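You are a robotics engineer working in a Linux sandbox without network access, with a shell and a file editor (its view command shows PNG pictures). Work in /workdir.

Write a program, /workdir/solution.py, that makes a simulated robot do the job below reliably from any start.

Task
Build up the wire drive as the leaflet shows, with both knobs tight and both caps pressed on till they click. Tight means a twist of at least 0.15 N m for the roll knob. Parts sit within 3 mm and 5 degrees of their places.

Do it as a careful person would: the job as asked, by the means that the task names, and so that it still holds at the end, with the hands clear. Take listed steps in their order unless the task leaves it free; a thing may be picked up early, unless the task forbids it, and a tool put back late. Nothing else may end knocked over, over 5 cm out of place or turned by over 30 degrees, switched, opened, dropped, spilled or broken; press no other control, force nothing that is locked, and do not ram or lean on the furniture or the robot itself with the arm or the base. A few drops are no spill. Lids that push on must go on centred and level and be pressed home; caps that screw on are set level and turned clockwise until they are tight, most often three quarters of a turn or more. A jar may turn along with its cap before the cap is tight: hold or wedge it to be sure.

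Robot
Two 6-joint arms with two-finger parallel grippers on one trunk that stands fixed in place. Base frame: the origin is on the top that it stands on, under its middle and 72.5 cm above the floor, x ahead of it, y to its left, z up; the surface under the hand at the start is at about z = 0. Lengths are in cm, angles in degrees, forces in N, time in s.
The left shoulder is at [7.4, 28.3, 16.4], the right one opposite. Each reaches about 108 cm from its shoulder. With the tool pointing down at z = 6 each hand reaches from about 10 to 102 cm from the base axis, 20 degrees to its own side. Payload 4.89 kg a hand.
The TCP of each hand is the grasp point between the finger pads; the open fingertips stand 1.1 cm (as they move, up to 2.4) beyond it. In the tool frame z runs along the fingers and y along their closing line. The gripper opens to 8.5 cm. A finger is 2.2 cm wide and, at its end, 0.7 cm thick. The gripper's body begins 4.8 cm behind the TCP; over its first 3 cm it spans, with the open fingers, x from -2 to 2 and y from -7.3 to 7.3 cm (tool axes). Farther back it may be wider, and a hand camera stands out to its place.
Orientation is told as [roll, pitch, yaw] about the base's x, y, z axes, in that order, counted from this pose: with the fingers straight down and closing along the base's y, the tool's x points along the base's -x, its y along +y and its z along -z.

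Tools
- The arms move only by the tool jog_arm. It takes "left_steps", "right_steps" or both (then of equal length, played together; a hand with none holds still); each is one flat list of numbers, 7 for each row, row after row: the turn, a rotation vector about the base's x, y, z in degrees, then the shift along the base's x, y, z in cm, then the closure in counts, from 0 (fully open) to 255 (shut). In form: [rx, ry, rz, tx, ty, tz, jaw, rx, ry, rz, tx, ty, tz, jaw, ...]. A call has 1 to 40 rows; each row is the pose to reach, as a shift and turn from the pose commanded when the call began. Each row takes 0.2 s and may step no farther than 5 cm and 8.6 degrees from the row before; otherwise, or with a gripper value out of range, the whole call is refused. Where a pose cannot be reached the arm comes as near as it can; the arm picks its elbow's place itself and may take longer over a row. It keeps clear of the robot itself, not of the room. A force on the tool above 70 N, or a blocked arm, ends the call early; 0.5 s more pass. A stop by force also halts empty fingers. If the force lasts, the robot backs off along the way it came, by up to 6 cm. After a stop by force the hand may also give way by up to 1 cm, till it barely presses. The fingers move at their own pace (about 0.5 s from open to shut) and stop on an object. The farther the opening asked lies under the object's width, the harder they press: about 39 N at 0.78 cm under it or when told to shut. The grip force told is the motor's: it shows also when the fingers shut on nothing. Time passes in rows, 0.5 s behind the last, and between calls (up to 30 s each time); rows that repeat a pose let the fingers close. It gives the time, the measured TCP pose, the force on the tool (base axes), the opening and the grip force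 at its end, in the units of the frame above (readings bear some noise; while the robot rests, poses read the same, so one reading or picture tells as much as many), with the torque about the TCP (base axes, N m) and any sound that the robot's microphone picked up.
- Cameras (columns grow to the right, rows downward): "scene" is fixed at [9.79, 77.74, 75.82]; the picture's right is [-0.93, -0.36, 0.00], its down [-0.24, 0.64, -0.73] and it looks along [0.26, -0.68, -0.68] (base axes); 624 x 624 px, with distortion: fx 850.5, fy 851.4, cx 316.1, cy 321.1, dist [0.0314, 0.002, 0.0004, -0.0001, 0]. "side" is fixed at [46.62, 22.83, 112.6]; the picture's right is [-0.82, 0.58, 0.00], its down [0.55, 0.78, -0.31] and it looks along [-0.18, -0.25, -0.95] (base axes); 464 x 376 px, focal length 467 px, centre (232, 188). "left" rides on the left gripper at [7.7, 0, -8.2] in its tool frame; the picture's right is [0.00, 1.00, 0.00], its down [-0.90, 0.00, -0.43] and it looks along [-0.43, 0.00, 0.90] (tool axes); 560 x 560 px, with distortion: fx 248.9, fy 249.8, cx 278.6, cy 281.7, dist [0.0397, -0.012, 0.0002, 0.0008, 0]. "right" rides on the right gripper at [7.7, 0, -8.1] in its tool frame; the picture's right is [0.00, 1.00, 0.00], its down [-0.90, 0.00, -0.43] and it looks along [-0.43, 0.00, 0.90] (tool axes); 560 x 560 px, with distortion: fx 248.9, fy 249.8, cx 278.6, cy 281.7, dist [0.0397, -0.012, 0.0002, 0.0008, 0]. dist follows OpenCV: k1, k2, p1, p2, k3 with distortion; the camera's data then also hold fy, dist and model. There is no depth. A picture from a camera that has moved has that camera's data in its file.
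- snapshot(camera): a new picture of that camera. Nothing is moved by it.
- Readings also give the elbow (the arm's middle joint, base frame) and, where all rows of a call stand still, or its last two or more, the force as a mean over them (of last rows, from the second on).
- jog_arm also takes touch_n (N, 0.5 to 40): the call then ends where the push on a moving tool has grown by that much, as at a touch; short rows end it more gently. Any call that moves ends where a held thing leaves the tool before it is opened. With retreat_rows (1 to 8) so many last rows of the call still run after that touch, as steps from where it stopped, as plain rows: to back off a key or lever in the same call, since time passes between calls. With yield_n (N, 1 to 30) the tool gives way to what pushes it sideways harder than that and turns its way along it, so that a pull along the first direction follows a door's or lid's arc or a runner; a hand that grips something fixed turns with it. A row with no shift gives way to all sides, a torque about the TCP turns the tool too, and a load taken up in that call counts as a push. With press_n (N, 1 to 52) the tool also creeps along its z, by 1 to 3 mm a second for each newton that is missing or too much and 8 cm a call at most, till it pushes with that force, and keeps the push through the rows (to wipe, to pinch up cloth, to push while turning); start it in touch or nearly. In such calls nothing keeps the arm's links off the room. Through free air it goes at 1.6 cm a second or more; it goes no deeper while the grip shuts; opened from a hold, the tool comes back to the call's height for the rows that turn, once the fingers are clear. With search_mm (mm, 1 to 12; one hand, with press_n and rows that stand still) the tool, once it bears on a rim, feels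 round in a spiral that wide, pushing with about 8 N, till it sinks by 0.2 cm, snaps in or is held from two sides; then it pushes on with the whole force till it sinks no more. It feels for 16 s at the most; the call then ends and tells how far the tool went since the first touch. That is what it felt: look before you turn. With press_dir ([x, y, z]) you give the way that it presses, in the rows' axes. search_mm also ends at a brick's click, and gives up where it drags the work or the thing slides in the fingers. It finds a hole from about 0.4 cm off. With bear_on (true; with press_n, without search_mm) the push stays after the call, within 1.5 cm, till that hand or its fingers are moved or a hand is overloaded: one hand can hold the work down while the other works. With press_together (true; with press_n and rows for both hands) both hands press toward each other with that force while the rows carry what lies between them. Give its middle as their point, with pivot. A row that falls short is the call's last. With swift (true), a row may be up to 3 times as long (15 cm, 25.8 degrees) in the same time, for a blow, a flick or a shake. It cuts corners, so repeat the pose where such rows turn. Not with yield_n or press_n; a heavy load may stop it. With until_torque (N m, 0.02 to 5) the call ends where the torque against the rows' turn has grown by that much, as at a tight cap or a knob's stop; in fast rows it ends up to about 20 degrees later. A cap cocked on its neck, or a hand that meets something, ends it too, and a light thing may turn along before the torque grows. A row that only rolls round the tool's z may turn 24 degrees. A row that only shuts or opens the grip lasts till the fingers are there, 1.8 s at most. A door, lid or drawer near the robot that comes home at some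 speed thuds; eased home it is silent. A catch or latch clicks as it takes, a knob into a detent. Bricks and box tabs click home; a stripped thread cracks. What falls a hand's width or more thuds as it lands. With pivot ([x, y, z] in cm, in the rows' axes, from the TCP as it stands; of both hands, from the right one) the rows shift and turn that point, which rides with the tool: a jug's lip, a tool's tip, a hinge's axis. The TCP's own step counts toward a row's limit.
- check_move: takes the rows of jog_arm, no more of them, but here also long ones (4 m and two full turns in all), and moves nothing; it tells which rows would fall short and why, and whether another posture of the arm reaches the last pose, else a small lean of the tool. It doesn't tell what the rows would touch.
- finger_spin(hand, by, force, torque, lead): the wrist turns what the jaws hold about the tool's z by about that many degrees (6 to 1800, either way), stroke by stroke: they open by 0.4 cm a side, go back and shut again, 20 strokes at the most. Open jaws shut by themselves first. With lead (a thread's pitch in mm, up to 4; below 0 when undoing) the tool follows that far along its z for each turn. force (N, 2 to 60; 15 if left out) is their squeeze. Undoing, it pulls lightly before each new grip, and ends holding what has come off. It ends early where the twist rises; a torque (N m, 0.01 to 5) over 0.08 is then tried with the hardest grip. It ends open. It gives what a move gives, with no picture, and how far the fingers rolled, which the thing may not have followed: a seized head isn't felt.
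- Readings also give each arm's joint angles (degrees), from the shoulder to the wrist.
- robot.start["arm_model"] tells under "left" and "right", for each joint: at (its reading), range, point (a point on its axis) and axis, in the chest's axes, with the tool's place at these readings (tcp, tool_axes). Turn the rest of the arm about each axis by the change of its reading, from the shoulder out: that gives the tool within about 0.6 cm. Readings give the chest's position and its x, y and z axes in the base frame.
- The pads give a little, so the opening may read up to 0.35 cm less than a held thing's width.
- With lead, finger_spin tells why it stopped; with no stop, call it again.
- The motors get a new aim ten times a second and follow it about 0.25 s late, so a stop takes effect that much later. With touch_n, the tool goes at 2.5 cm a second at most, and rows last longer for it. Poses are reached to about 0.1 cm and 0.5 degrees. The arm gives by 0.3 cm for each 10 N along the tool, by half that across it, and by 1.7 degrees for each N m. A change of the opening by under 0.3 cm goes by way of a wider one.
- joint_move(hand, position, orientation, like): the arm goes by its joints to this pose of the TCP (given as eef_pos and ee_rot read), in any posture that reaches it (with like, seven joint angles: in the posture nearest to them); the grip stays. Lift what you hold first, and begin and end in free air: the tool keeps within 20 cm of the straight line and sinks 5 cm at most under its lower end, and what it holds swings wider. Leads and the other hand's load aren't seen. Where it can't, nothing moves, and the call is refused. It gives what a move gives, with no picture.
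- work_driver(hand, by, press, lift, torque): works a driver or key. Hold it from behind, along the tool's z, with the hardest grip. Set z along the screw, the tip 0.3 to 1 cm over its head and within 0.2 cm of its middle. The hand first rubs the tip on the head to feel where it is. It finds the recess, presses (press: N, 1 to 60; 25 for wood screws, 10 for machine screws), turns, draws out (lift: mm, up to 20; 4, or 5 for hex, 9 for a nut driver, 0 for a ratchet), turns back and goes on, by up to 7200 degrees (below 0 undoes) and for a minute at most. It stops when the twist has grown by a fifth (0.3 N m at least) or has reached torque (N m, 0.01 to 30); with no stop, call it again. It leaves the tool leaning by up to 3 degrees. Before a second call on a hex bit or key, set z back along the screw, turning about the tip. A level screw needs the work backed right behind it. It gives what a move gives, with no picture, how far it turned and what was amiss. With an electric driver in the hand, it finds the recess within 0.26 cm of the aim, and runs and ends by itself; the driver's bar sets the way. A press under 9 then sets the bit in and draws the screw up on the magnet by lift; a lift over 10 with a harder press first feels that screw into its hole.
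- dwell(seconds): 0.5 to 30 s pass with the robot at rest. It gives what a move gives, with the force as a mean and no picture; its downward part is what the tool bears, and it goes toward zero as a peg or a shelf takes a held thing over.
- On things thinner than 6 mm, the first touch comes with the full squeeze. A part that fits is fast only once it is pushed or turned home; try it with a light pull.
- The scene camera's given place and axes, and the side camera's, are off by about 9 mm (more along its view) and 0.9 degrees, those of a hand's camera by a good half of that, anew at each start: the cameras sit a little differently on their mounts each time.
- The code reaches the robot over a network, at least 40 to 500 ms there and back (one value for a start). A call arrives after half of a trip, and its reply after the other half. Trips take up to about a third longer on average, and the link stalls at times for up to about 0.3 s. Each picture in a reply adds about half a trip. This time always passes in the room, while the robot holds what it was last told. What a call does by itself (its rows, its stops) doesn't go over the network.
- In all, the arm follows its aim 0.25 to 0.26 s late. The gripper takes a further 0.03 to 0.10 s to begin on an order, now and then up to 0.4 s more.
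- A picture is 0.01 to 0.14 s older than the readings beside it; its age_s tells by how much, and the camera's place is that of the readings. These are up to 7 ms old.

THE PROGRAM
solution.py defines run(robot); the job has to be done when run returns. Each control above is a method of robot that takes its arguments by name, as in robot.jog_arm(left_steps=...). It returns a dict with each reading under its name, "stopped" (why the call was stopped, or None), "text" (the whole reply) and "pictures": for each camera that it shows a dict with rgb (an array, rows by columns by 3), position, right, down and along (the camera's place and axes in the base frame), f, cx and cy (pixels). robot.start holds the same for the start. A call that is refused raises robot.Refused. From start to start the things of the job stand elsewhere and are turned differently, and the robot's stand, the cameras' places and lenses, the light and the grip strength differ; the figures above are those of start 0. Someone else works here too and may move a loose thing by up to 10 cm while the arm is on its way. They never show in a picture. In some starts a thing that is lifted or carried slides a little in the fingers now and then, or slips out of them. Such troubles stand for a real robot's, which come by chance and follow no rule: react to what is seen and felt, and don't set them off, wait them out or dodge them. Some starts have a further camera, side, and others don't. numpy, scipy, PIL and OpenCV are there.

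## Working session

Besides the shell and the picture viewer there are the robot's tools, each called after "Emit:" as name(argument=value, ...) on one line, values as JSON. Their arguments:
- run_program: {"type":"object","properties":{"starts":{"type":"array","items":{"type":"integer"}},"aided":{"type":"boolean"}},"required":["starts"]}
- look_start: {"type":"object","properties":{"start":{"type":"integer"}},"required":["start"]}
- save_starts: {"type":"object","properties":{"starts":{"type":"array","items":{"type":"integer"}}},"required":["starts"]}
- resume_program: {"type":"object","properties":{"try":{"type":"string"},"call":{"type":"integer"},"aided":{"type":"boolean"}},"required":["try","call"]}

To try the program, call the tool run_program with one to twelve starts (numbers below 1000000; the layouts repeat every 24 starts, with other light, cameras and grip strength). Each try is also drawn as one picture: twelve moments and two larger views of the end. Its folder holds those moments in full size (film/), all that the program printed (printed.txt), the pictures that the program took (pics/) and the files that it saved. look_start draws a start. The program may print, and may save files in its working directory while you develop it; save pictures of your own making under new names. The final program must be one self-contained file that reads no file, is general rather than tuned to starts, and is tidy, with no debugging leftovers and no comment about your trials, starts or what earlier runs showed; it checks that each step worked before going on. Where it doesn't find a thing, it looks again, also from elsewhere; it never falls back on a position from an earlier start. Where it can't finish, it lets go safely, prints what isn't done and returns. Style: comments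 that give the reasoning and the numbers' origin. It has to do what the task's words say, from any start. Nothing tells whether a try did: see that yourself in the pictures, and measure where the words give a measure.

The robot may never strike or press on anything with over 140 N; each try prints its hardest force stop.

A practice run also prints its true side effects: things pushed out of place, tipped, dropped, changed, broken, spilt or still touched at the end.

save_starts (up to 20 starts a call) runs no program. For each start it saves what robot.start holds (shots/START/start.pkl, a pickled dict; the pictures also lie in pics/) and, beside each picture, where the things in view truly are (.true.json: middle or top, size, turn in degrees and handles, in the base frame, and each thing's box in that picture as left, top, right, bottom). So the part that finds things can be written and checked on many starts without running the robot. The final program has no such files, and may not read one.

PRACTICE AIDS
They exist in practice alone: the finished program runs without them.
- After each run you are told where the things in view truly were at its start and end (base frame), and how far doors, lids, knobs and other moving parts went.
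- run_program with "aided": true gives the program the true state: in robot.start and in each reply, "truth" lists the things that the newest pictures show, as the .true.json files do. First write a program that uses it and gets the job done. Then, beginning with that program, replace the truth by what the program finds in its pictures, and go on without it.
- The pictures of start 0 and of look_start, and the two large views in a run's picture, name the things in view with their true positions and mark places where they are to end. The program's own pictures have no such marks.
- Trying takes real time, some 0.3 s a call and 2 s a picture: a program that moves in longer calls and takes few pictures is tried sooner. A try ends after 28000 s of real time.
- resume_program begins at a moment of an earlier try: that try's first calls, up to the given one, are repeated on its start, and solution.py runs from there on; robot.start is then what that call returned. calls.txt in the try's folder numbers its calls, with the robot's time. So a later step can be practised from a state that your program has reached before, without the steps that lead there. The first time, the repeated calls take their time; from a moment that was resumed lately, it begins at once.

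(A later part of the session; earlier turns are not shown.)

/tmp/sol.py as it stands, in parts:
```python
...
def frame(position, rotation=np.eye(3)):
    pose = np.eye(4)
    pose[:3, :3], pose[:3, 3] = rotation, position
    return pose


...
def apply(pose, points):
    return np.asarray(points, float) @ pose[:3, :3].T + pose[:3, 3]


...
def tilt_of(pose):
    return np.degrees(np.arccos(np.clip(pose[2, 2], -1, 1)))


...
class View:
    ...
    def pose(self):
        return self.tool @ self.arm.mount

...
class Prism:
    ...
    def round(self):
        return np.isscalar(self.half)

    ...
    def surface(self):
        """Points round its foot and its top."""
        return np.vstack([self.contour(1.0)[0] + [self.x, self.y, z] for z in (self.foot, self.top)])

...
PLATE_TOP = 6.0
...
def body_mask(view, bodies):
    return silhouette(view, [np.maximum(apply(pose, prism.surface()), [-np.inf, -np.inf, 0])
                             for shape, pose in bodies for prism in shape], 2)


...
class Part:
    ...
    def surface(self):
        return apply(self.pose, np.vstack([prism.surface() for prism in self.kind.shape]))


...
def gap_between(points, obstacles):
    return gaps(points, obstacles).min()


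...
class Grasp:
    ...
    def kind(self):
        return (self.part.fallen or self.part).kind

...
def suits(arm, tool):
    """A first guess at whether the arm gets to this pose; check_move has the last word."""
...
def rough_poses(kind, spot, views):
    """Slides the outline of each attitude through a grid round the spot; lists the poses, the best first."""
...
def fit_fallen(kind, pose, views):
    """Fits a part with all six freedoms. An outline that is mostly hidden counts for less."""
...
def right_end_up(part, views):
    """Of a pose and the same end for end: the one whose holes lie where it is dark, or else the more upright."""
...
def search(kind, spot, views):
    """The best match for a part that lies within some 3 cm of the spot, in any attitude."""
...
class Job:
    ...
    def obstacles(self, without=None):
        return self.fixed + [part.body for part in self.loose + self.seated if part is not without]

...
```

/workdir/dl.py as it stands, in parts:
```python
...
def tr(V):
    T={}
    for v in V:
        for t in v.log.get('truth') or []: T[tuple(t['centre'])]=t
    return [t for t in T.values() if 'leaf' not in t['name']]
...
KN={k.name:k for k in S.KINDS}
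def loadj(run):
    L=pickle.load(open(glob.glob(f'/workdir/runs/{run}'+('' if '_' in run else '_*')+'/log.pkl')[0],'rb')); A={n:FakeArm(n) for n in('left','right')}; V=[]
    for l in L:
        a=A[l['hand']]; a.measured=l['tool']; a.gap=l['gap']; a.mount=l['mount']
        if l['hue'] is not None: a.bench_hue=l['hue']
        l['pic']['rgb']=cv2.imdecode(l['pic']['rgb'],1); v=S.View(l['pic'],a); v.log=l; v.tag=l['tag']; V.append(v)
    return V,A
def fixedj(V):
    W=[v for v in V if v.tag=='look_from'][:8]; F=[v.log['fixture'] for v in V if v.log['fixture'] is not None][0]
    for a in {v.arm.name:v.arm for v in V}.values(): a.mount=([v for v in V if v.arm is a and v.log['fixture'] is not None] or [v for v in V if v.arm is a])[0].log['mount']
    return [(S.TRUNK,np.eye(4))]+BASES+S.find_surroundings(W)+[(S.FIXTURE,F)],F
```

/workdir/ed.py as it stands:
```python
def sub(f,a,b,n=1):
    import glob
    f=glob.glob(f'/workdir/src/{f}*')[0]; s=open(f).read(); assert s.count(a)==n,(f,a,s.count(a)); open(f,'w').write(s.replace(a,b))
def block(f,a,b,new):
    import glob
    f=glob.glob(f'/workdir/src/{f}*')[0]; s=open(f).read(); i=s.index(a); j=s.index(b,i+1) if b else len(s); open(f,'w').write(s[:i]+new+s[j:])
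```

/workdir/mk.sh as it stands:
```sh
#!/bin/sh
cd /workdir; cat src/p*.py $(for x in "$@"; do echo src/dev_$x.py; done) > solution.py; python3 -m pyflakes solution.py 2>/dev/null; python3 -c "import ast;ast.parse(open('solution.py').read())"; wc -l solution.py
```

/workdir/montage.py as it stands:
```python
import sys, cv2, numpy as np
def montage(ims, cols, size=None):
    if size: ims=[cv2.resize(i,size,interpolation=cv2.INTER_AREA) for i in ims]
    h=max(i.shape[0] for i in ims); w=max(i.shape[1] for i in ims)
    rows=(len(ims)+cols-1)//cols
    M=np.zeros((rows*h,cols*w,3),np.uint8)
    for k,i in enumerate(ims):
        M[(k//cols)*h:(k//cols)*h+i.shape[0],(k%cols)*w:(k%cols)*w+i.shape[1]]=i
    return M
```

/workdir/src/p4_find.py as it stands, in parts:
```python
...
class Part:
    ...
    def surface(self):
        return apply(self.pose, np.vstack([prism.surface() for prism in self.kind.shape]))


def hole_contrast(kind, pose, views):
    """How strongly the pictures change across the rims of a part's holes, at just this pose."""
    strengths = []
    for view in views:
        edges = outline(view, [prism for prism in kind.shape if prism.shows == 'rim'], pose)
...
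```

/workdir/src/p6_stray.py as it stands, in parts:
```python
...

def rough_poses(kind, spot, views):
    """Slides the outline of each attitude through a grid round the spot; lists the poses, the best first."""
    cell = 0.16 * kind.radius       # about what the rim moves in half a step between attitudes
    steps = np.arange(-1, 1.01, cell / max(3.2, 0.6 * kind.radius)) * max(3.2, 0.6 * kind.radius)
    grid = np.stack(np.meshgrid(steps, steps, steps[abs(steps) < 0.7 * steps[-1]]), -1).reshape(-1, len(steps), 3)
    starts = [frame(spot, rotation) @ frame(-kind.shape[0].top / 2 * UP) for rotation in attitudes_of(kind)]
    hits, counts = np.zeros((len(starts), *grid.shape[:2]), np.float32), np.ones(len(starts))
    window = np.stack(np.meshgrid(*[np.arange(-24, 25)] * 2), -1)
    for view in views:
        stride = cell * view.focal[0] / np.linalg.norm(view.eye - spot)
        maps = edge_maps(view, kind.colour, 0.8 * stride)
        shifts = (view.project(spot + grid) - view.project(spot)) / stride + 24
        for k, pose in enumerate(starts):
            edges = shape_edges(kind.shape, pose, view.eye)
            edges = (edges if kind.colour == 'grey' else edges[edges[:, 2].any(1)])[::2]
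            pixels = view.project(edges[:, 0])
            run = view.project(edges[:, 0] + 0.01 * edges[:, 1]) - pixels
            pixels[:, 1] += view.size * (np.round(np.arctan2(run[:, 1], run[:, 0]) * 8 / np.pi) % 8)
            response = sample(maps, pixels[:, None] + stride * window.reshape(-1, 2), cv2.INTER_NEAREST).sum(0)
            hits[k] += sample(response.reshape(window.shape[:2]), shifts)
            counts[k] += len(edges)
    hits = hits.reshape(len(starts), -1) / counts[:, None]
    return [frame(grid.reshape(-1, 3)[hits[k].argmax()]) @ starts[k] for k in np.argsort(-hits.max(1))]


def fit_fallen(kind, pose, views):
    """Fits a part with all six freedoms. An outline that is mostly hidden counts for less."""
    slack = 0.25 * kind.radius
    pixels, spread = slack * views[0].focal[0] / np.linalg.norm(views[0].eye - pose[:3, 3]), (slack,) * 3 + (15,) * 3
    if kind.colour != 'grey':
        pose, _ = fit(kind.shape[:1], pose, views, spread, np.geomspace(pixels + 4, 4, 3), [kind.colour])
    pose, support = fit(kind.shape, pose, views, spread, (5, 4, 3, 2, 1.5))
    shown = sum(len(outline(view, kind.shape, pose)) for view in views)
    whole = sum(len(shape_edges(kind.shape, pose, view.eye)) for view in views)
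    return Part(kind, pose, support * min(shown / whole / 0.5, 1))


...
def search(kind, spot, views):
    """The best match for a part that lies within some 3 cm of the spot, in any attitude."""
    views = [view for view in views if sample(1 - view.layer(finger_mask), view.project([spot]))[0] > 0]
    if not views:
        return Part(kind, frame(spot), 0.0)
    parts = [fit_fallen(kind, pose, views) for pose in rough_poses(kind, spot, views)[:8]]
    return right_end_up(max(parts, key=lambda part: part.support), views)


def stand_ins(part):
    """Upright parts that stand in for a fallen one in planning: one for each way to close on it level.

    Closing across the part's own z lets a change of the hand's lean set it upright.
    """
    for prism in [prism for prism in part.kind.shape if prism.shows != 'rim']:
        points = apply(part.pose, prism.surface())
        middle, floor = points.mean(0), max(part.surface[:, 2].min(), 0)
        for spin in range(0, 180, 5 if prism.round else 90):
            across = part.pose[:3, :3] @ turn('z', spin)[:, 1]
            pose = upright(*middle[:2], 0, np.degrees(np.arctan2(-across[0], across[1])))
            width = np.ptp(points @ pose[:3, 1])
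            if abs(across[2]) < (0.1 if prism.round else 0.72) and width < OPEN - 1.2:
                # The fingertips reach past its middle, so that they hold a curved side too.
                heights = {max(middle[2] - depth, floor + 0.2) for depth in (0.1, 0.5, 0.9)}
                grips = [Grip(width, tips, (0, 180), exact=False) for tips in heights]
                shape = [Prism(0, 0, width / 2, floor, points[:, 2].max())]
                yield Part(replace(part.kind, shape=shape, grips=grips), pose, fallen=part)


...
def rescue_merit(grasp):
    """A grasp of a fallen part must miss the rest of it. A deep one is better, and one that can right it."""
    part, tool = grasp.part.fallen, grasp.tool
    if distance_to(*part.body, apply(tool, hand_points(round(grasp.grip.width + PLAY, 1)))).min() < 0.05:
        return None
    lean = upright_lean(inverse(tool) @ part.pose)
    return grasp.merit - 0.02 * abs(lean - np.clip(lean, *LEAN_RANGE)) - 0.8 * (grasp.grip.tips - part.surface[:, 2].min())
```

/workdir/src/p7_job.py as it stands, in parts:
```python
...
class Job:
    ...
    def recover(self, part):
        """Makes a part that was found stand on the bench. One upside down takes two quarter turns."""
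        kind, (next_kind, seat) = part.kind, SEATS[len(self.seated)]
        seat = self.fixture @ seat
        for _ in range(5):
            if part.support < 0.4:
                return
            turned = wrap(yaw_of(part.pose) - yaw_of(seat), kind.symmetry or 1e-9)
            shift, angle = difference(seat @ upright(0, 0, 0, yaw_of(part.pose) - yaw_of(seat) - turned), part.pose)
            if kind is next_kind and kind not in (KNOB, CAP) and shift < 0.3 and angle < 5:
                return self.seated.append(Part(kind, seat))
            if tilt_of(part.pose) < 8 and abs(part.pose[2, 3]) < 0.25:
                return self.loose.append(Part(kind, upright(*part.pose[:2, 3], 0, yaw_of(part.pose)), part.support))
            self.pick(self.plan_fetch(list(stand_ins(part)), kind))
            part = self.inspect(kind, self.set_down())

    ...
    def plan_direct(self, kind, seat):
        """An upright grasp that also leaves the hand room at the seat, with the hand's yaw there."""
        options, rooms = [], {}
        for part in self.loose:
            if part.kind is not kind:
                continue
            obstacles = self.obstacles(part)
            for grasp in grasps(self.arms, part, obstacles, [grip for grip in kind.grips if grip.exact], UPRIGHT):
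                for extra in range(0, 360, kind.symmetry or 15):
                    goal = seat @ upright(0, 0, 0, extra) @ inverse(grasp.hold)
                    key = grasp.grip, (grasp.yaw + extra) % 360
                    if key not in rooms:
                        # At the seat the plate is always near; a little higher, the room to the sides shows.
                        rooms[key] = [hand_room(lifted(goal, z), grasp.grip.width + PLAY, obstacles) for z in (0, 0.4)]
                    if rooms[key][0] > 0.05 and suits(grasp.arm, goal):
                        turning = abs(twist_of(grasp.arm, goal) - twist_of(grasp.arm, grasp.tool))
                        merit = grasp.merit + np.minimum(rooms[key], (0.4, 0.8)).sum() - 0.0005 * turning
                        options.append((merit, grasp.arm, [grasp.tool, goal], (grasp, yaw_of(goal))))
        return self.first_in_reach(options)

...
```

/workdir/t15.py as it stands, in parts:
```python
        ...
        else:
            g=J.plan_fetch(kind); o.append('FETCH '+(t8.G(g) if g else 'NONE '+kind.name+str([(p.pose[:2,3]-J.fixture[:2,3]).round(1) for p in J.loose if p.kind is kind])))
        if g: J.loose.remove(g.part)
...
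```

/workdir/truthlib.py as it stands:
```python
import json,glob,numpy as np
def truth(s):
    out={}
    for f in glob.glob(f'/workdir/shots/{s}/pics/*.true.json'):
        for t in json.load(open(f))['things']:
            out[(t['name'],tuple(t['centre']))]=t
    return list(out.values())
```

```bash
cd /workdir && sed -i 's/g=J.plan_fetch(kind);/g=J.plan_fetch([p for p in J.loose if p.kind is kind],kind);/' t15.py && (python3 t15.py $(seq 0 11) > /tmp/o1 2>&1 & python3 t15.py $(seq 12 23) > /tmp/o2 2>&1; wait); cat /tmp/o1 /tmp/o2 | grep -v "room [1-9]\|room 0.[4-9]" | cut -c1-150 | tr '\n' ' ' | sed 's/  */ /g'; cat > t27.py <<'EOF'
from dl import *
import time
# offline: the search on standing parts, from survey pictures
V,A=loadj('018_start58'); fx,F=fixedj(V); W=V[:16]; C=W[8:]
T=tr(W)
for name in KN:
    t=min([t for t in T if t['name']==name],key=lambda t:np.hypot(*(t['centre'][:2]-F[:2,3])))
    for v in W: v.hidden=S.body_mask(v,fx)
    spot=np.array(t['centre'])+[1.2,-1,0]; spot[2]=.6; vs=sorted(W,key=lambda v:np.linalg.norm(v.eye-spot))[:5]
    t0=time.time(); p=S.search(KN[name],spot,vs); print(name,(S.apply(p.pose,[0,0,p.kind.height/2])-t['centre']).round(2),'tilt %.0f sup %.2f'%(S.tilt_of(p.pose),p.support),'%.1fs'%(time.time()-t0),flush=True)
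EOF
python3 t27.py
```

```text
0 [30.77 -0.01] 1 [30.78 0. ] tight left axle cap(9 4) w1.8 yaw -142 lean 0 cant 0 aside 0.0 room 0.28 tw -76 2 [35.77 -5. ] 3 [ 35.76 -14.99] tight right wire guide(40 -1) w2.0 yaw 71 lean 0 cant 0 aside 0.0 room 0.35 tw 35 tight left axle cap(31 -1) w1.8 yaw -98 lean 0 cant 0 aside 0.0 room 0.16 tw -54 4 [35.77 -4.98] 5 [35.77 -5.01] 6 [35.77 -9.99] 7 [35.77 5. ] 8 [35.76 5.01] 9 [30.76 0. ] 10 [ 30.77 -10. ] 11 [ 30.77 -15.01] 12 [ 35.78 -14.99] tight right pressure arm(14 -2) w1.8 yaw 65 lean 0 cant 0 aside 0.0 room 0.28 tw 5 13 [35.77 -4.98] tight left axle cap(29 8) w1.8 yaw -78 lean 0 cant 0 aside 0.0 room 0.33 tw -40 14 [30.76 -5.02] tight left pressure arm(38 9) w1.8 yaw 129 lean 0 cant 0 aside 0.0 room 0.33 tw 157 FETCH left axle cap(42 -1) w1.8 yaw -110 lean -25 cant 0 aside 0.0 room 0.36 tw -85 15 [30.77 0. ] 16 [ 35.76 -19.98] 17 [35.76 4.99] 18 [30.77 0.02] 19 [35.77 -5.01] 20 [ 35.77 -20.01] 21 [ 30.77 -14.99] 22 [ 35.78 -14.98] 23 [35.78 -4.99] tight left axle cap(28 9) w1.8 yaw -76 lean 0 cant 0 aside 0.0 room 0.26 tw -39 wire guide [ 0.03 -0.06  0.02] tilt 3 sup 0.86 3.2s
roll spacer [ 0.04  0.02 -0.04] tilt 2 sup 0.81 1.2s
pressure arm [-0.02  0.08 -2.26] tilt 178 sup 0.78 15.4s
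drive roll [-0.23  0.01 -1.02] tilt 13 sup 0.90 0.7s
pressure roll [-0.03 -0.02 -0.02] tilt 1 sup 0.67 1.2s
roll knob [-0.06 -0.02 -0.02] tilt 4 sup 0.64 1.2s
axle cap [ 0.04  0.01 -0.01] tilt 2 sup 0.81 0.9s
drive guard [-0.04 -0.01 -2.25] tilt 179 sup 0.91 5.8s
```

```bash
cd /workdir && cat > /tmp/e.py <<'EOF'
from ed import *
sub('p6','def rough_poses(kind, spot, views):','def rough_poses(kind, spot, floor, views):')
sub('p6','''    hits = hits.reshape(len(starts), -1) / counts[:, None]
    return [frame(grid.reshape(-1, 3)[hits[k].argmax()]) @ starts[k] for k in np.argsort(-hits.max(1))]
''','''    grid, lowest = grid.reshape(-1, 3), np.array([Part(kind, pose).lowest for pose in starts])
    hits = hits.reshape(len(starts), -1) / counts[:, None] * (lowest[:, None] + grid[:, 2] > floor - 1.3 * cell)
    return [frame(grid[hits[k].argmax()]) @ starts[k] for k in np.argsort(-hits.max(1))]
''')
sub('p6','''def fit_fallen(kind, pose, views):
    """Fits a part with all six freedoms. An outline that is mostly hidden counts for less."""''','''def fit_fallen(kind, pose, floor, views):
    """Fits a part with all six freedoms. It counts for less if it is mostly hidden, or sunk into the floor."""''')
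sub('p6','''    return Part(kind, pose, support * min(shown / whole / 0.5, 1))''','''    sunk = max(floor - Part(kind, pose).lowest - 0.15, 0)
    return Part(kind, pose, support * min(shown / whole / 0.5, 1) * np.exp(-sunk / slack))''')
sub('p6','''    parts = [fit_fallen(kind, pose, views) for pose in rough_poses(kind, spot, views)[:8]]
    return right_end_up(max(parts, key=lambda part: part.support), views)''','''    floor = PLATE_TOP * (spot[2] > PLATE_TOP)
    parts = [fit_fallen(kind, pose, floor, views) for pose in rough_poses(kind, spot, floor, views)[:10]]
    # An axle or a handle fits less well than a bare underside, which must not win for that alone.
    return right_end_up(max(parts, key=lambda part: part.support + 0.06 * part.pose[2, 2] * (kind.symmetry == 360)), views)''')
sub('p6','max(part.surface[:, 2].min(), 0)','max(part.lowest, 0)')
sub('p6','part.surface[:, 2].min())','part.lowest)')
sub('p4','''for prism in self.kind.shape]))

''','''for prism in self.kind.shape]))

    @property
    def lowest(self):
        return self.surface[:, 2].min()

''')
sub('p7','if rooms[key][0] > 0.05 and suits(grasp.arm, goal):','if grasp.room > 0.3 and rooms[key][0] > 0.05 and suits(grasp.arm, goal):')
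EOF
python3 /tmp/e.py && ./mk.sh log drop && python3 t27.py; python3 t15.py 1 3 12 23 | cut -c1-150 | grep -v "room [1-9]"
```

```text
1780 solution.py
wire guide [ 0.03 -0.06  0.02] tilt 3 sup 0.86 3.3s
roll spacer [ 0.04  0.02 -0.04] tilt 2 sup 0.81 1.2s
pressure arm [ 0.39 -0.81  0.02] tilt 41 sup 0.44 13.2s
drive roll [ 0.16 -0.08  0.26] tilt 6 sup 0.82 0.6s
pressure roll [-0.06 -0.02 -0.01] tilt 1 sup 0.67 1.2s
roll knob [-0.06 -0.02 -0.02] tilt 4 sup 0.64 1.2s
axle cap [ 0.04  0.01 -0.01] tilt 2 sup 0.81 1.0s
drive guard [-0.05 -0.03  0.2 ] tilt 0 sup 0.88 7.3s
1 [30.78  0.  ] 
    FETCH right drive roll(42 -4) w4.0 yaw -54 lean 60 cant 0 aside 0.0 room 0.56 tw -62 
3 [ 35.76 -14.99] 
    tight right wire guide(40 -1) w2.0 yaw 71 lean 0 cant 0 aside 0.0 room 0.35 tw 35 
12 [ 35.78 -14.99] 
23 [35.78 -4.99] 
```

```bash
cd /workdir && cat > /tmp/e.py <<'EOF'
from ed import *
sub('p6','''    parts = [fit_fallen(kind, pose, floor, views) for pose in rough_poses(kind, spot, floor, views)[:10]]
''','''    poses = rough_poses(kind, spot, floor, views)
    count = int(np.sqrt(len(poses)) / 2) + 3        # the best few are refined, and some upright ones in any case
    poses = poses[:count] + [pose for pose in poses[count:] if tilt_of(pose) < 1][:4]
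    parts = [fit_fallen(kind, pose, floor, views) for pose in poses]
''')
EOF
python3 /tmp/e.py && ./mk.sh log drop && python3 t27.py
```

```text
1783 solution.py
wire guide [ 0.03 -0.06  0.02] tilt 3 sup 0.86 3.4s
roll spacer [ 0.04  0.02 -0.04] tilt 2 sup 0.81 1.0s
pressure arm [ 0.01  0.01 -0.08] tilt 2 sup 0.83 14.6s
drive roll [ 0.16 -0.08  0.26] tilt 6 sup 0.82 0.8s
pressure roll [-0.06 -0.02 -0.01] tilt 1 sup 0.67 1.0s
roll knob [-0.06 -0.02 -0.02] tilt 4 sup 0.64 0.9s
axle cap [ 0.04  0.01 -0.01] tilt 2 sup 0.81 0.8s
drive guard [-0.05 -0.03  0.2 ] tilt 0 sup 0.88 6.5s
```

```bash
cd /workdir && cat > /tmp/e.py <<'EOF'
from ed import *
sub('p7','''            if tilt_of(part.pose) < 8 and abs(part.pose[2, 3]) < 0.25:
''','''            if tilt_of(part.pose) < 12 and gap_between(part.surface, self.obstacles()) > 0.1 and part.lowest < 1:
''')
EOF
python3 /tmp/e.py && ./mk.sh log drop
```

```text
1783 solution.py
```

Emit:
run_program(starts=[60,61,62,63], aided=true)

```text
start 60: the program ran to its end; ended at 2185 s after 1104 calls; force stops 0; side effects: none; picture: runs/019_start60/film.png
truly, at the start (base frame, cm): wire guide middle [46.1, 8.7, 1.2], turned 97.0 degrees; wire guide middle [16.5, 21.1, 1.2], turned 152.0 degrees; wire guide middle [19.3, -9.8, 1.2], turned -99.0 degrees; roll spacer middle [30.1, -31.9, 0.4], turned 54.0 degrees; drive roll middle [39.9, 20.1, 0.6], turned 56.0 degrees; pressure arm middle [13.9, -2.3, 1.5], turned 65.0 degrees; pressure roll middle [35.7, 9.7, 0.6], turned -54.0 degrees; roll spacer middle [8.3, -24.8, 0.4], turned -82.0 degrees; drive roll middle [24.7, -42.7, 0.6], turned 36.0 degrees; pressure arm middle [37.9, -46.4, 1.5], turned -139.0 degrees; pressure roll middle [46.6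, -30.0, 0.6], turned 88.0 degrees; drive guard middle [57.8, -46.7, 1.4], turned -151.0 degrees; roll knob middle [41.5, 1.1, 0.8], turned 19.0 degrees; axle cap middle [23.8, 1.7, 0.7], turned -12.0 degrees; roll knob middle [31.9, -40.0, 0.8], turned 26.0 degrees; axle cap middle [24.3, -31.1, 0.7], turned 67.0 degrees
truly, at the end (base frame, cm): wire guide middle [35.0, -14.9, 7.2], turned 90.0 degrees; wire guide middle [35.0, -23.0, 7.2], turned 89.0 degrees; wire guide middle [14.6, -3.9, 1.2], turned -1.0 degrees; roll spacer middle [30.1, -31.9, 0.4], turned 54.0 degrees; drive roll middle [39.9, 20.1, 0.6], turned 56.0 degrees; pressure arm middle [13.2, -1.9, 1.5], turned 45.0 degrees; pressure roll middle [35.7, 9.7, 0.6], turned -54.0 degrees; roll spacer middle [8.3, -24.8, 0.4], turned -82.0 degrees; drive roll middle [24.7, -42.7, 0.6], turned 36.0 degrees; pressure arm middle [37.9, -46.4, 1.5], turned -139.0 degrees; pressure roll middle [46.6, -30.0, 0.6], turned 88.0 degrees; drive guard middle [57.8, -46.7, 1.4], turned -151.0 degrees; roll knob middle [41.5, 1.1, 0.8], turned 19.0 degrees; axle cap middle [23.8, 1.7, 0.7], turned -12.0 degrees; roll knob middle [31.9, -40.0, 0.8], turned 26.0 degrees; axle cap middle [24.3, -31.1, 0.7], turned 67.0 degrees
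Trouble: test drop.
Trouble: no wire guide is to be seen within reach.
Trouble: no wire guide is to be seen within reach.
Trouble: no wire guide is to be seen within reach.
Trouble: no wire guide is to be seen within reach.
Trouble: no wire guide is to be seen within reach.
Trouble: no wire guide is to be seen within reach.
Trouble: no wire guide is to be seen within reach.
Trouble: the fingers did not get hold of the wire guide: they shut to 0.01 cm.
Not done, still to be put in: wire guide, roll spacer, roll spacer, pressure arm, pressure arm, drive roll, drive roll, pressure roll, pressure roll, roll knob, roll knob, axle cap, axle cap, drive guard
seated 2 t 2184.6 calls 1104

start 61: the program ran to its end; ended at 2469 s after 1214 calls; force stops 0; side effects: none; picture: runs/019_start61/film.png
truly, at the start (base frame, cm): wire guide middle [4.6, -12.4, 1.2], turned -82.0 degrees; wire guide middle [3.9, 11.2, 1.2], turned -27.0 degrees; wire guide middle [19.8, -3.9, 1.2], turned -108.0 degrees; roll spacer middle [21.3, 10.2, 0.4], turned 107.0 degrees; drive roll middle [47.0, 2.0, 0.6], turned 6.0 degrees; pressure arm middle [40.5, 26.3, 1.5], turned 35.0 degrees; pressure roll middle [36.7, 12.7, 0.6], turned -18.0 degrees; roll spacer middle [45.3, -18.9, 0.4], turned 28.0 degrees; drive roll middle [25.6, -42.0, 0.6], turned 18.0 degrees; pressure arm middle [22.7, -10.7, 1.5], turned 109.0 degrees; pressure roll middle [38.7, -27.4, 0.6], turned -55.0 degrees; drive guard middle [55.1, -34.2, 1.4], turned 60.0 degrees; roll knob middle [39.3, 20.2, 0.8], turned -50.0 degrees; axle cap middle [28.6, 7.4, 0.7], turned 132.0 degrees; roll knob middle [36.0, -21.5, 0.8], turned -33.0 degrees; axle cap middle [32.8, -27.7, 0.7], turned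 19.0 degrees
truly, at the end (base frame, cm): wire guide middle [35.0, -5.0, 7.2], turned -90.0 degrees; wire guide middle [26.4, -3.9, 0.6], turned -96.0 degrees; wire guide middle [35.0, -13.0, 7.2], turned -90.0 degrees; roll spacer middle [21.3, 10.2, 0.4], turned 107.0 degrees; drive roll middle [47.0, 2.0, 0.6], turned 6.0 degrees; pressure arm middle [40.5, 26.3, 1.5], turned 35.0 degrees; pressure roll middle [36.7, 12.7, 0.6], turned -18.0 degrees; roll spacer middle [45.3, -18.9, 0.4], turned 28.0 degrees; drive roll middle [25.6, -42.0, 0.6], turned 18.0 degrees; pressure arm middle [22.7, -10.7, 1.5], turned 109.0 degrees; pressure roll middle [38.7, -27.4, 0.6], turned -55.0 degrees; drive guard middle [55.1, -34.2, 1.4], turned 60.0 degrees; roll knob middle [39.3, 20.2, 0.8], turned -50.0 degrees; axle cap middle [28.6, 7.4, 0.7], turned 132.0 degrees; roll knob middle [36.0, -21.5, 0.8], turned -33.0 degrees; axle cap middle [32.8, -27.7, 0.7], turned 19.0 degrees
Trouble: test drop.
Trouble: test drop.
Trouble: no wire guide is to be seen within reach.
Trouble: no wire guide is to be seen within reach.
Trouble: no wire guide is to be seen within reach.
Trouble: no wire guide is to be seen within reach.
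Trouble: no wire guide is to be seen within reach.
Trouble: no wire guide is to be seen within reach.
Trouble: no wire guide is to be seen within reach.
Trouble: no wire guide is to be seen within reach.
Not done, still to be put in: wire guide, roll spacer, roll spacer, pressure arm, pressure arm, drive roll, drive roll, pressure roll, pressure roll, roll knob, roll knob, axle cap, axle cap, drive guard
seated 2 t 2468.6 calls 1214

start 62: the program crashed; ended at 1633 s after 1144 calls; force stops 0; side effects: feed idler1 on the floor; picture: runs/019_start62/film.png
truly, at the start (base frame, cm): wire guide middle [8.7, -27.1, 1.2], turned -34.0 degrees; wire guide middle [22.8, 14.9, 1.2], turned -120.0 degrees; wire guide middle [46.1, -15.3, 1.2], turned 177.0 degrees; roll spacer middle [18.8, 17.6, 0.4], turned 91.0 degrees; drive roll middle [3.7, 8.8, 0.6], turned -160.0 degrees; pressure arm middle [38.1, 9.2, 1.5], turned 129.0 degrees; pressure roll middle [30.1, 15.2, 0.6], turned 139.0 degrees; roll spacer middle [10.5, 2.9, 0.4], turned 156.0 degrees; drive roll middle [52.2, -18.7, 0.6], turned -94.0 degrees; pressure arm middle [21.8, -41.3, 1.5], turned 157.0 degrees; pressure roll middle [10.3, -7.2, 0.6], turned 157.0 degrees; drive guard middle [42.4, -37.0, 1.4], turned 0.0 degrees; roll knob middle [30.6, 32.0, 0.8], turned -144.0 degrees; axle cap middle [17.7, 3.1, 0.7], turned -102.0 degrees; roll knob middle [4.6, -21.6, 0.8], turned 72.0 degrees; axle cap middle [41.7, -0.6, 0.7], turned -95.0 degrees
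truly, at the end (base frame, cm): wire guide middle [30.0, 3.0, 7.2], turned -90.0 degrees; wire guide middle [30.0, -13.0, 7.2], turned -90.0 degrees; wire guide middle [30.0, -5.0, 7.2], turned -90.0 degrees; roll spacer middle [28.0, -8.7, 6.4], turned 60.0 degrees; drive roll middle [28.0, -8.7, 7.4], turned -91.0 degrees; pressure arm middle [33.1, -10.6, 7.5], turned -50.0 degrees; pressure roll middle [30.1, 15.2, 0.6], turned 139.0 degrees; roll spacer middle [28.0, -1.4, 6.4], turned -77.0 degrees; drive roll middle [28.0, -1.3, 7.4], turned -90.0 degrees; pressure arm middle [33.2, 0.6, 7.5], turned 50.0 degrees; pressure roll middle [-65.8, -28.0, -71.0], turned -2.0 degrees; drive guard middle [42.5, -37.1, 1.4], turned 0.0 degrees; roll knob middle [30.6, 32.0, 0.8], turned -144.0 degrees; axle cap middle [17.7, 3.1, 0.7], turned -102.0 degrees; roll knob middle [4.6, -21.6, 0.8], turned 72.0 degrees; axle cap middle [41.7, -0.6, 0.7], turned -95.0 degrees
Trouble: test drop.
Trouble: test drop.
Trouble: test drop.
Trouble: the fingers did not get hold of the pressure roll: they shut to 0.02 cm.
Trouble: the fingers did not get hold of the pressure roll: they shut to 0.0 cm.
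Trouble: the left arm did not get through: out of reach.
seated 9 t 1626.1 calls 1144
Traceback (most recent call last):
  File "solution.py", line 1749, in run
    try: _run(Spy(robot))
         ~~~~^^^^^^^^^^^^
  File "solution.py", line 1679, in run
    job.build()
    ~~~~~~~~~^^
  File "solution.py", line 1654, in build
    self.survey()
    ~~~~~~~~~~~^^
  File "solution.py", line 1717, in g
    try: r=f(s,*a,**k)
           ~^^^^^^^^^^
  File "solution.py", line 1332, in survey
    arm.bench_hue = bench_hue(own)
                    ~~~~~~~~~^^^^^
  File "solution.py", line 585, in bench_hue
    greenness, warmth = np.concatenate([np.array(hues(view.rgb[:view.size * 3 // 5])).reshape(2, -1) for view in views], 1)
                        ~~~~~~~~~~~~~~^^^^^^^^^^^^^^^^^^^^^^^^^^^^^^^^^^^^^^^^^^^^^^^^^^^^^^^^^^^^^^^^^^^^^^^^^^^^^^^^^^^^^
ValueError: need at least one array to concatenate

start 63: the program ran to its end; ended at 2506 s after 1671 calls; force stops 0; side effects: none; picture: runs/019_start63/film.png
truly, at the start (base frame, cm): wire guide middle [32.3, 18.6, 1.2], turned 151.0 degrees; wire guide middle [14.6, -19.4, 1.2], turned -110.0 degrees; wire guide middle [8.9, 5.3, 1.2], turned 45.0 degrees; roll spacer middle [36.5, 15.6, 0.4], turned -178.0 degrees; drive roll middle [13.5, 15.8, 0.6], turned -1.0 degrees; pressure arm middle [26.0, 31.6, 1.5], turned -120.0 degrees; pressure roll middle [34.8, 34.7, 0.6], turned 152.0 degrees; roll spacer middle [40.7, -5.4, 0.4], turned 71.0 degrees; drive roll middle [22.6, 18.8, 0.6], turned -176.0 degrees; pressure arm middle [32.6, -31.0, 1.5], turned -81.0 degrees; pressure roll middle [47.8, -11.6, 0.6], turned 41.0 degrees; drive guard middle [51.6, -28.9, 1.4], turned -164.0 degrees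; roll knob middle [19.8, 12.1, 0.8], turned 173.0 degrees; axle cap middle [42.3, 15.1, 0.7], turned -36.0 degrees; roll knob middle [16.8, 3.5, 0.8], turned -127.0 degrees; axle cap middle [20.4, -26.5, 0.7], turned -147.0 degrees
truly, at the end (base frame, cm): wire guide middle [30.0, 0.0, 7.2], turned 90.0 degrees; wire guide middle [30.0, 8.0, 7.2], turned -91.0 degrees; wire guide middle [30.0, -8.0, 7.2], turned 89.0 degrees; roll spacer middle [27.9, -3.7, 6.4], turned 136.0 degrees; drive roll middle [35.7, 37.4, 1.3], turned 133.0 degrees; pressure arm middle [33.2, 5.6, 7.5], turned 50.0 degrees; pressure roll middle [34.7, 34.6, 0.6], turned 153.0 degrees; roll spacer middle [28.0, 3.7, 6.4], turned 100.0 degrees; drive roll middle [28.0, -3.7, 7.4], turned -180.0 degrees; pressure arm middle [33.2, -5.7, 7.5], turned -50.0 degrees; pressure roll middle [47.8, -11.6, 0.6], turned 41.0 degrees; drive guard middle [51.6, -28.9, 1.4], turned -164.0 degrees; roll knob middle [19.8, 12.1, 0.8], turned 173.0 degrees; axle cap middle [42.3, 15.1, 0.7], turned -36.0 degrees; roll knob middle [16.8, 3.5, 0.8], turned -127.0 degrees; axle cap middle [20.4, -26.5, 0.7], turned -147.0 degrees
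Trouble: test drop.
Trouble: test drop.
Trouble: test drop.
Trouble: the fingers did not get hold of the drive roll: they shut to 0.0 cm.
Trouble: the fingers did not get hold of the drive roll: they shut to 0.0 cm.
Trouble: no drive roll is to be seen within reach.
Trouble: the fingers did not get hold of the drive roll: they shut to 0.01 cm.
Trouble: the fingers did not get hold of the drive roll: they shut to 0.0 cm.
Trouble: the right arm did not get through: out of reach.
Trouble: the fingers did not get hold of the pressure roll: they shut to 0.0 cm.
Not done, still to be put in: drive roll, pressure roll, pressure roll, roll knob, roll knob, axle cap, axle cap, drive guard
seated 8 t 2505.8 calls 1671
```

```bash
cd /workdir; ls; wc -l src/*.py; cat mk.sh; cat src/p6*
```

```text
ba1.pkl
ba1.py
ba2.py
ba3.py
ba4.pkl
ba4.py
devlib.txt
dl.py
e1.py
e2.py
e3.py
ed.py
grid.py
layouts.pkl
mk.sh
montage.py
ov.py
pics
proto.txt
runs
shots
solution.py
src
src_bak1
src_bak2
start0
t1.py
t10.py
t11.py
t12.py
t13.py
t14.py
t15.py
t16.py
t17.py
t18.py
t19.py
t2.py
t20.py
t21.py
t22.py
t23.py
t24.py
t25.py
t26.py
t27.py
t3.py
t4.py
t5.py
t6.py
t7.py
t8.py
t9.py
truthlib.py
tv.sh
v
vis0.py
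vis1.py
   15 src/dev_acc.py
   25 src/dev_drop.py
   76 src/dev_log.py
   21 src/dev_reach.py
    2 src/dev_stop.py
   47 src/dev_survey.py
  241 src/p1_core.py
  223 src/p2_shapes.py
  108 src/p3_fit.py
  303 src/p4_find.py
  221 src/p5_plan.py
  139 src/p6_stray.py
  447 src/p7_job.py
 1868 total
#!/bin/sh
cd /workdir; cat src/p*.py $(for x in "$@"; do echo src/dev_$x.py; done) > solution.py; python3 -m pyflakes solution.py 2>/dev/null; python3 -c "import ast;ast.parse(open('solution.py').read())"; wc -l solution.py


# ---------------------------------------------------------------------------- parts that have fallen

def odd_spots(kind, views, z):
    """Places at this level where the kind's colour shows outside the views' hidden masks; the likeliest first."""
    top = TopView(*WORKSPACE, 0.4)
    filled, colours = top.section(views, z)
    score = cv2.blur(filled * colours[..., COLOURS.index(kind.colour)], (int(kind.radius / 0.4),) * 2)
    while score.max() > 0.3:
        spot = top.points[np.unravel_index(score.argmax(), score.shape)]
        score[np.linalg.norm(top.points - spot, axis=2) < max(kind.radius, 4)] = 0
        yield np.r_[spot, z]


def attitudes_of(kind, step=22.5):
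    """Rotations some `step` degrees apart, without those in which the outline repeats."""
    for tilt in np.arange(0, 181 if kind.symmetry == 360 else 91, step):
        for bearing in np.linspace(0, 360, max(round(360 / step * np.sin(np.radians(tilt))), 1), endpoint=False):
            for spin in np.arange(0, kind.symmetry or 1, step):
                yield turn('z', bearing) @ turn('y', tilt) @ turn('z', spin)


def edge_maps(view, colour, slack):
    """Eight images, one under the other, of where an edge runs in each direction within `slack` pixels."""
    image = view.layer(contrast_image) if colour == 'grey' else 30 * view.layer(colour_layers) * (np.array(COLOURS) == colour)
    down, right = np.gradient(cv2.GaussianBlur(image, (0, 0), 1.0), axis=(0, 1))
    slopes = [np.linalg.norm(right * np.cos(a) + down * np.sin(a), axis=2) for a in np.radians(np.arange(0, 180, 22.5))]
    free, window = view.layer(finger_mask) + view.hidden == 0, np.ones((2 * int(slack) + 1,) * 2, np.uint8)
    return np.vstack([cv2.dilate(np.clip((slopes[k - 4] - 2 * slopes[k]) / 3, 0, 1) * free, window) for k in range(8)])


def rough_poses(kind, spot, floor, views):
    """Slides the outline of each attitude through a grid round the spot; lists the poses, the best first."""
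    cell = 0.16 * kind.radius       # about what the rim moves in half a step between attitudes
    steps = np.arange(-1, 1.01, cell / max(3.2, 0.6 * kind.radius)) * max(3.2, 0.6 * kind.radius)
    grid = np.stack(np.meshgrid(steps, steps, steps[abs(steps) < 0.7 * steps[-1]]), -1).reshape(-1, len(steps), 3)
    starts = [frame(spot, rotation) @ frame(-kind.shape[0].top / 2 * UP) for rotation in attitudes_of(kind)]
    hits, counts = np.zeros((len(starts), *grid.shape[:2]), np.float32), np.ones(len(starts))
    window = np.stack(np.meshgrid(*[np.arange(-24, 25)] * 2), -1)
    for view in views:
        stride = cell * view.focal[0] / np.linalg.norm(view.eye - spot)
        maps = edge_maps(view, kind.colour, 0.8 * stride)
        shifts = (view.project(spot + grid) - view.project(spot)) / stride + 24
        for k, pose in enumerate(starts):
            edges = shape_edges(kind.shape, pose, view.eye)
            edges = (edges if kind.colour == 'grey' else edges[edges[:, 2].any(1)])[::2]
            pixels = view.project(edges[:, 0])
            run = view.project(edges[:, 0] + 0.01 * edges[:, 1]) - pixels
            pixels[:, 1] += view.size * (np.round(np.arctan2(run[:, 1], run[:, 0]) * 8 / np.pi) % 8)
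            response = sample(maps, pixels[:, None] + stride * window.reshape(-1, 2), cv2.INTER_NEAREST).sum(0)
            hits[k] += sample(response.reshape(window.shape[:2]), shifts)
            counts[k] += len(edges)
    grid, lowest = grid.reshape(-1, 3), np.array([Part(kind, pose).lowest for pose in starts])
    hits = hits.reshape(len(starts), -1) / counts[:, None] * (lowest[:, None] + grid[:, 2] > floor - 1.3 * cell)
    return [frame(grid[hits[k].argmax()]) @ starts[k] for k in np.argsort(-hits.max(1))]


def fit_fallen(kind, pose, floor, views):
    """Fits a part with all six freedoms. It counts for less if it is mostly hidden, or sunk into the floor."""
    slack = 0.25 * kind.radius
    pixels, spread = slack * views[0].focal[0] / np.linalg.norm(views[0].eye - pose[:3, 3]), (slack,) * 3 + (15,) * 3
    if kind.colour != 'grey':
        pose, _ = fit(kind.shape[:1], pose, views, spread, np.geomspace(pixels + 4, 4, 3), [kind.colour])
    pose, support = fit(kind.shape, pose, views, spread, (5, 4, 3, 2, 1.5))
    shown = sum(len(outline(view, kind.shape, pose)) for view in views)
    whole = sum(len(shape_edges(kind.shape, pose, view.eye)) for view in views)
    sunk = max(floor - Part(kind, pose).lowest - 0.15, 0)
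    return Part(kind, pose, support * min(shown / whole / 0.5, 1) * np.exp(-sunk / slack))


# The holes that tell a guide's or a cap's ends apart: the mouth, the way that it faces, and how far
# beside it (along y) the surface is whole.
MOUTHS = {GUIDE: [((0.98 * side, 0, 1.4), (side, 0, 0), 0.4) for side in (1, -1)], CAP: [((0, 0, 0), (0, 0, -1), 0.62)]}


def right_end_up(part, views):
    """Of a pose and the same end for end: the one whose holes lie where it is dark, or else the more upright."""
    def merit(pose):
        darkness, weights = 0.0, 0.3
        for (mouth, outward, beside), view in product(MOUTHS.get(part.kind, []), views):
            points = apply(pose, np.add(mouth, [(0, 0, 0), (0, beside, 0), (0, -beside, 0)]))
            sight = view.eye - points[0]
            weight = max(pose[:3, :3] @ outward @ sight / np.linalg.norm(sight) - 0.3, 0)
            light = sample(view.rgb, view.project(points)).sum(1) + 1
            darkness, weights = darkness + weight * (1 - light[0] / light[1:].min()), weights + weight
        return darkness / weights + 0.04 * pose[2, 2]

    if part.kind.symmetry == 360:
        return part
    return replace(part, pose=max(part.pose, part.pose @ frame(part.kind.height * UP, turn('x', 180)), key=merit))


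def search(kind, spot, views):
    """The best match for a part that lies within some 3 cm of the spot, in any attitude."""
    views = [view for view in views if sample(1 - view.layer(finger_mask), view.project([spot]))[0] > 0]
    if not views:
        return Part(kind, frame(spot), 0.0)
    floor = PLATE_TOP * (spot[2] > PLATE_TOP)
    poses = rough_poses(kind, spot, floor, views)
    count = int(np.sqrt(len(poses)) / 2) + 3        # the best few are refined, and some upright ones in any case
    poses = poses[:count] + [pose for pose in poses[count:] if tilt_of(pose) < 1][:4]
    parts = [fit_fallen(kind, pose, floor, views) for pose in poses]
    # An axle or a handle fits less well than a bare underside, which must not win for that alone.
    return right_end_up(max(parts, key=lambda part: part.support + 0.06 * part.pose[2, 2] * (kind.symmetry == 360)), views)


def stand_ins(part):
    """Upright parts that stand in for a fallen one in planning: one for each way to close on it level.

    Closing across the part's own z lets a change of the hand's lean set it upright.
    """
    for prism in [prism for prism in part.kind.shape if prism.shows != 'rim']:
        points = apply(part.pose, prism.surface())
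        middle, floor = points.mean(0), max(part.lowest, 0)
        for spin in range(0, 180, 5 if prism.round else 90):
            across = part.pose[:3, :3] @ turn('z', spin)[:, 1]
            pose = upright(*middle[:2], 0, np.degrees(np.arctan2(-across[0], across[1])))
            width = np.ptp(points @ pose[:3, 1])
            if abs(across[2]) < (0.1 if prism.round else 0.72) and width < OPEN - 1.2:
                # The fingertips reach past its middle, so that they hold a curved side too.
                heights = {max(middle[2] - depth, floor + 0.2) for depth in (0.1, 0.5, 0.9)}
                grips = [Grip(width, tips, (0, 180), exact=False) for tips in heights]
                shape = [Prism(0, 0, width / 2, floor, points[:, 2].max())]
                yield Part(replace(part.kind, shape=shape, grips=grips), pose, fallen=part)


def upright_lean(hold):
    """The lean of the hand at which a part, held so, would stand upright."""
    return np.degrees(np.arctan2(hold[0, 2], -hold[2, 2]))


def rescue_merit(grasp):
    """A grasp of a fallen part must miss the rest of it. A deep one is better, and one that can right it."""
    part, tool = grasp.part.fallen, grasp.tool
    if distance_to(*part.body, apply(tool, hand_points(round(grasp.grip.width + PLAY, 1)))).min() < 0.05:
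        return None
    lean = upright_lean(inverse(tool) @ part.pose)
    return grasp.merit - 0.02 * abs(lean - np.clip(lean, *LEAN_RANGE)) - 0.8 * (grasp.grip.tips - part.lowest)
```

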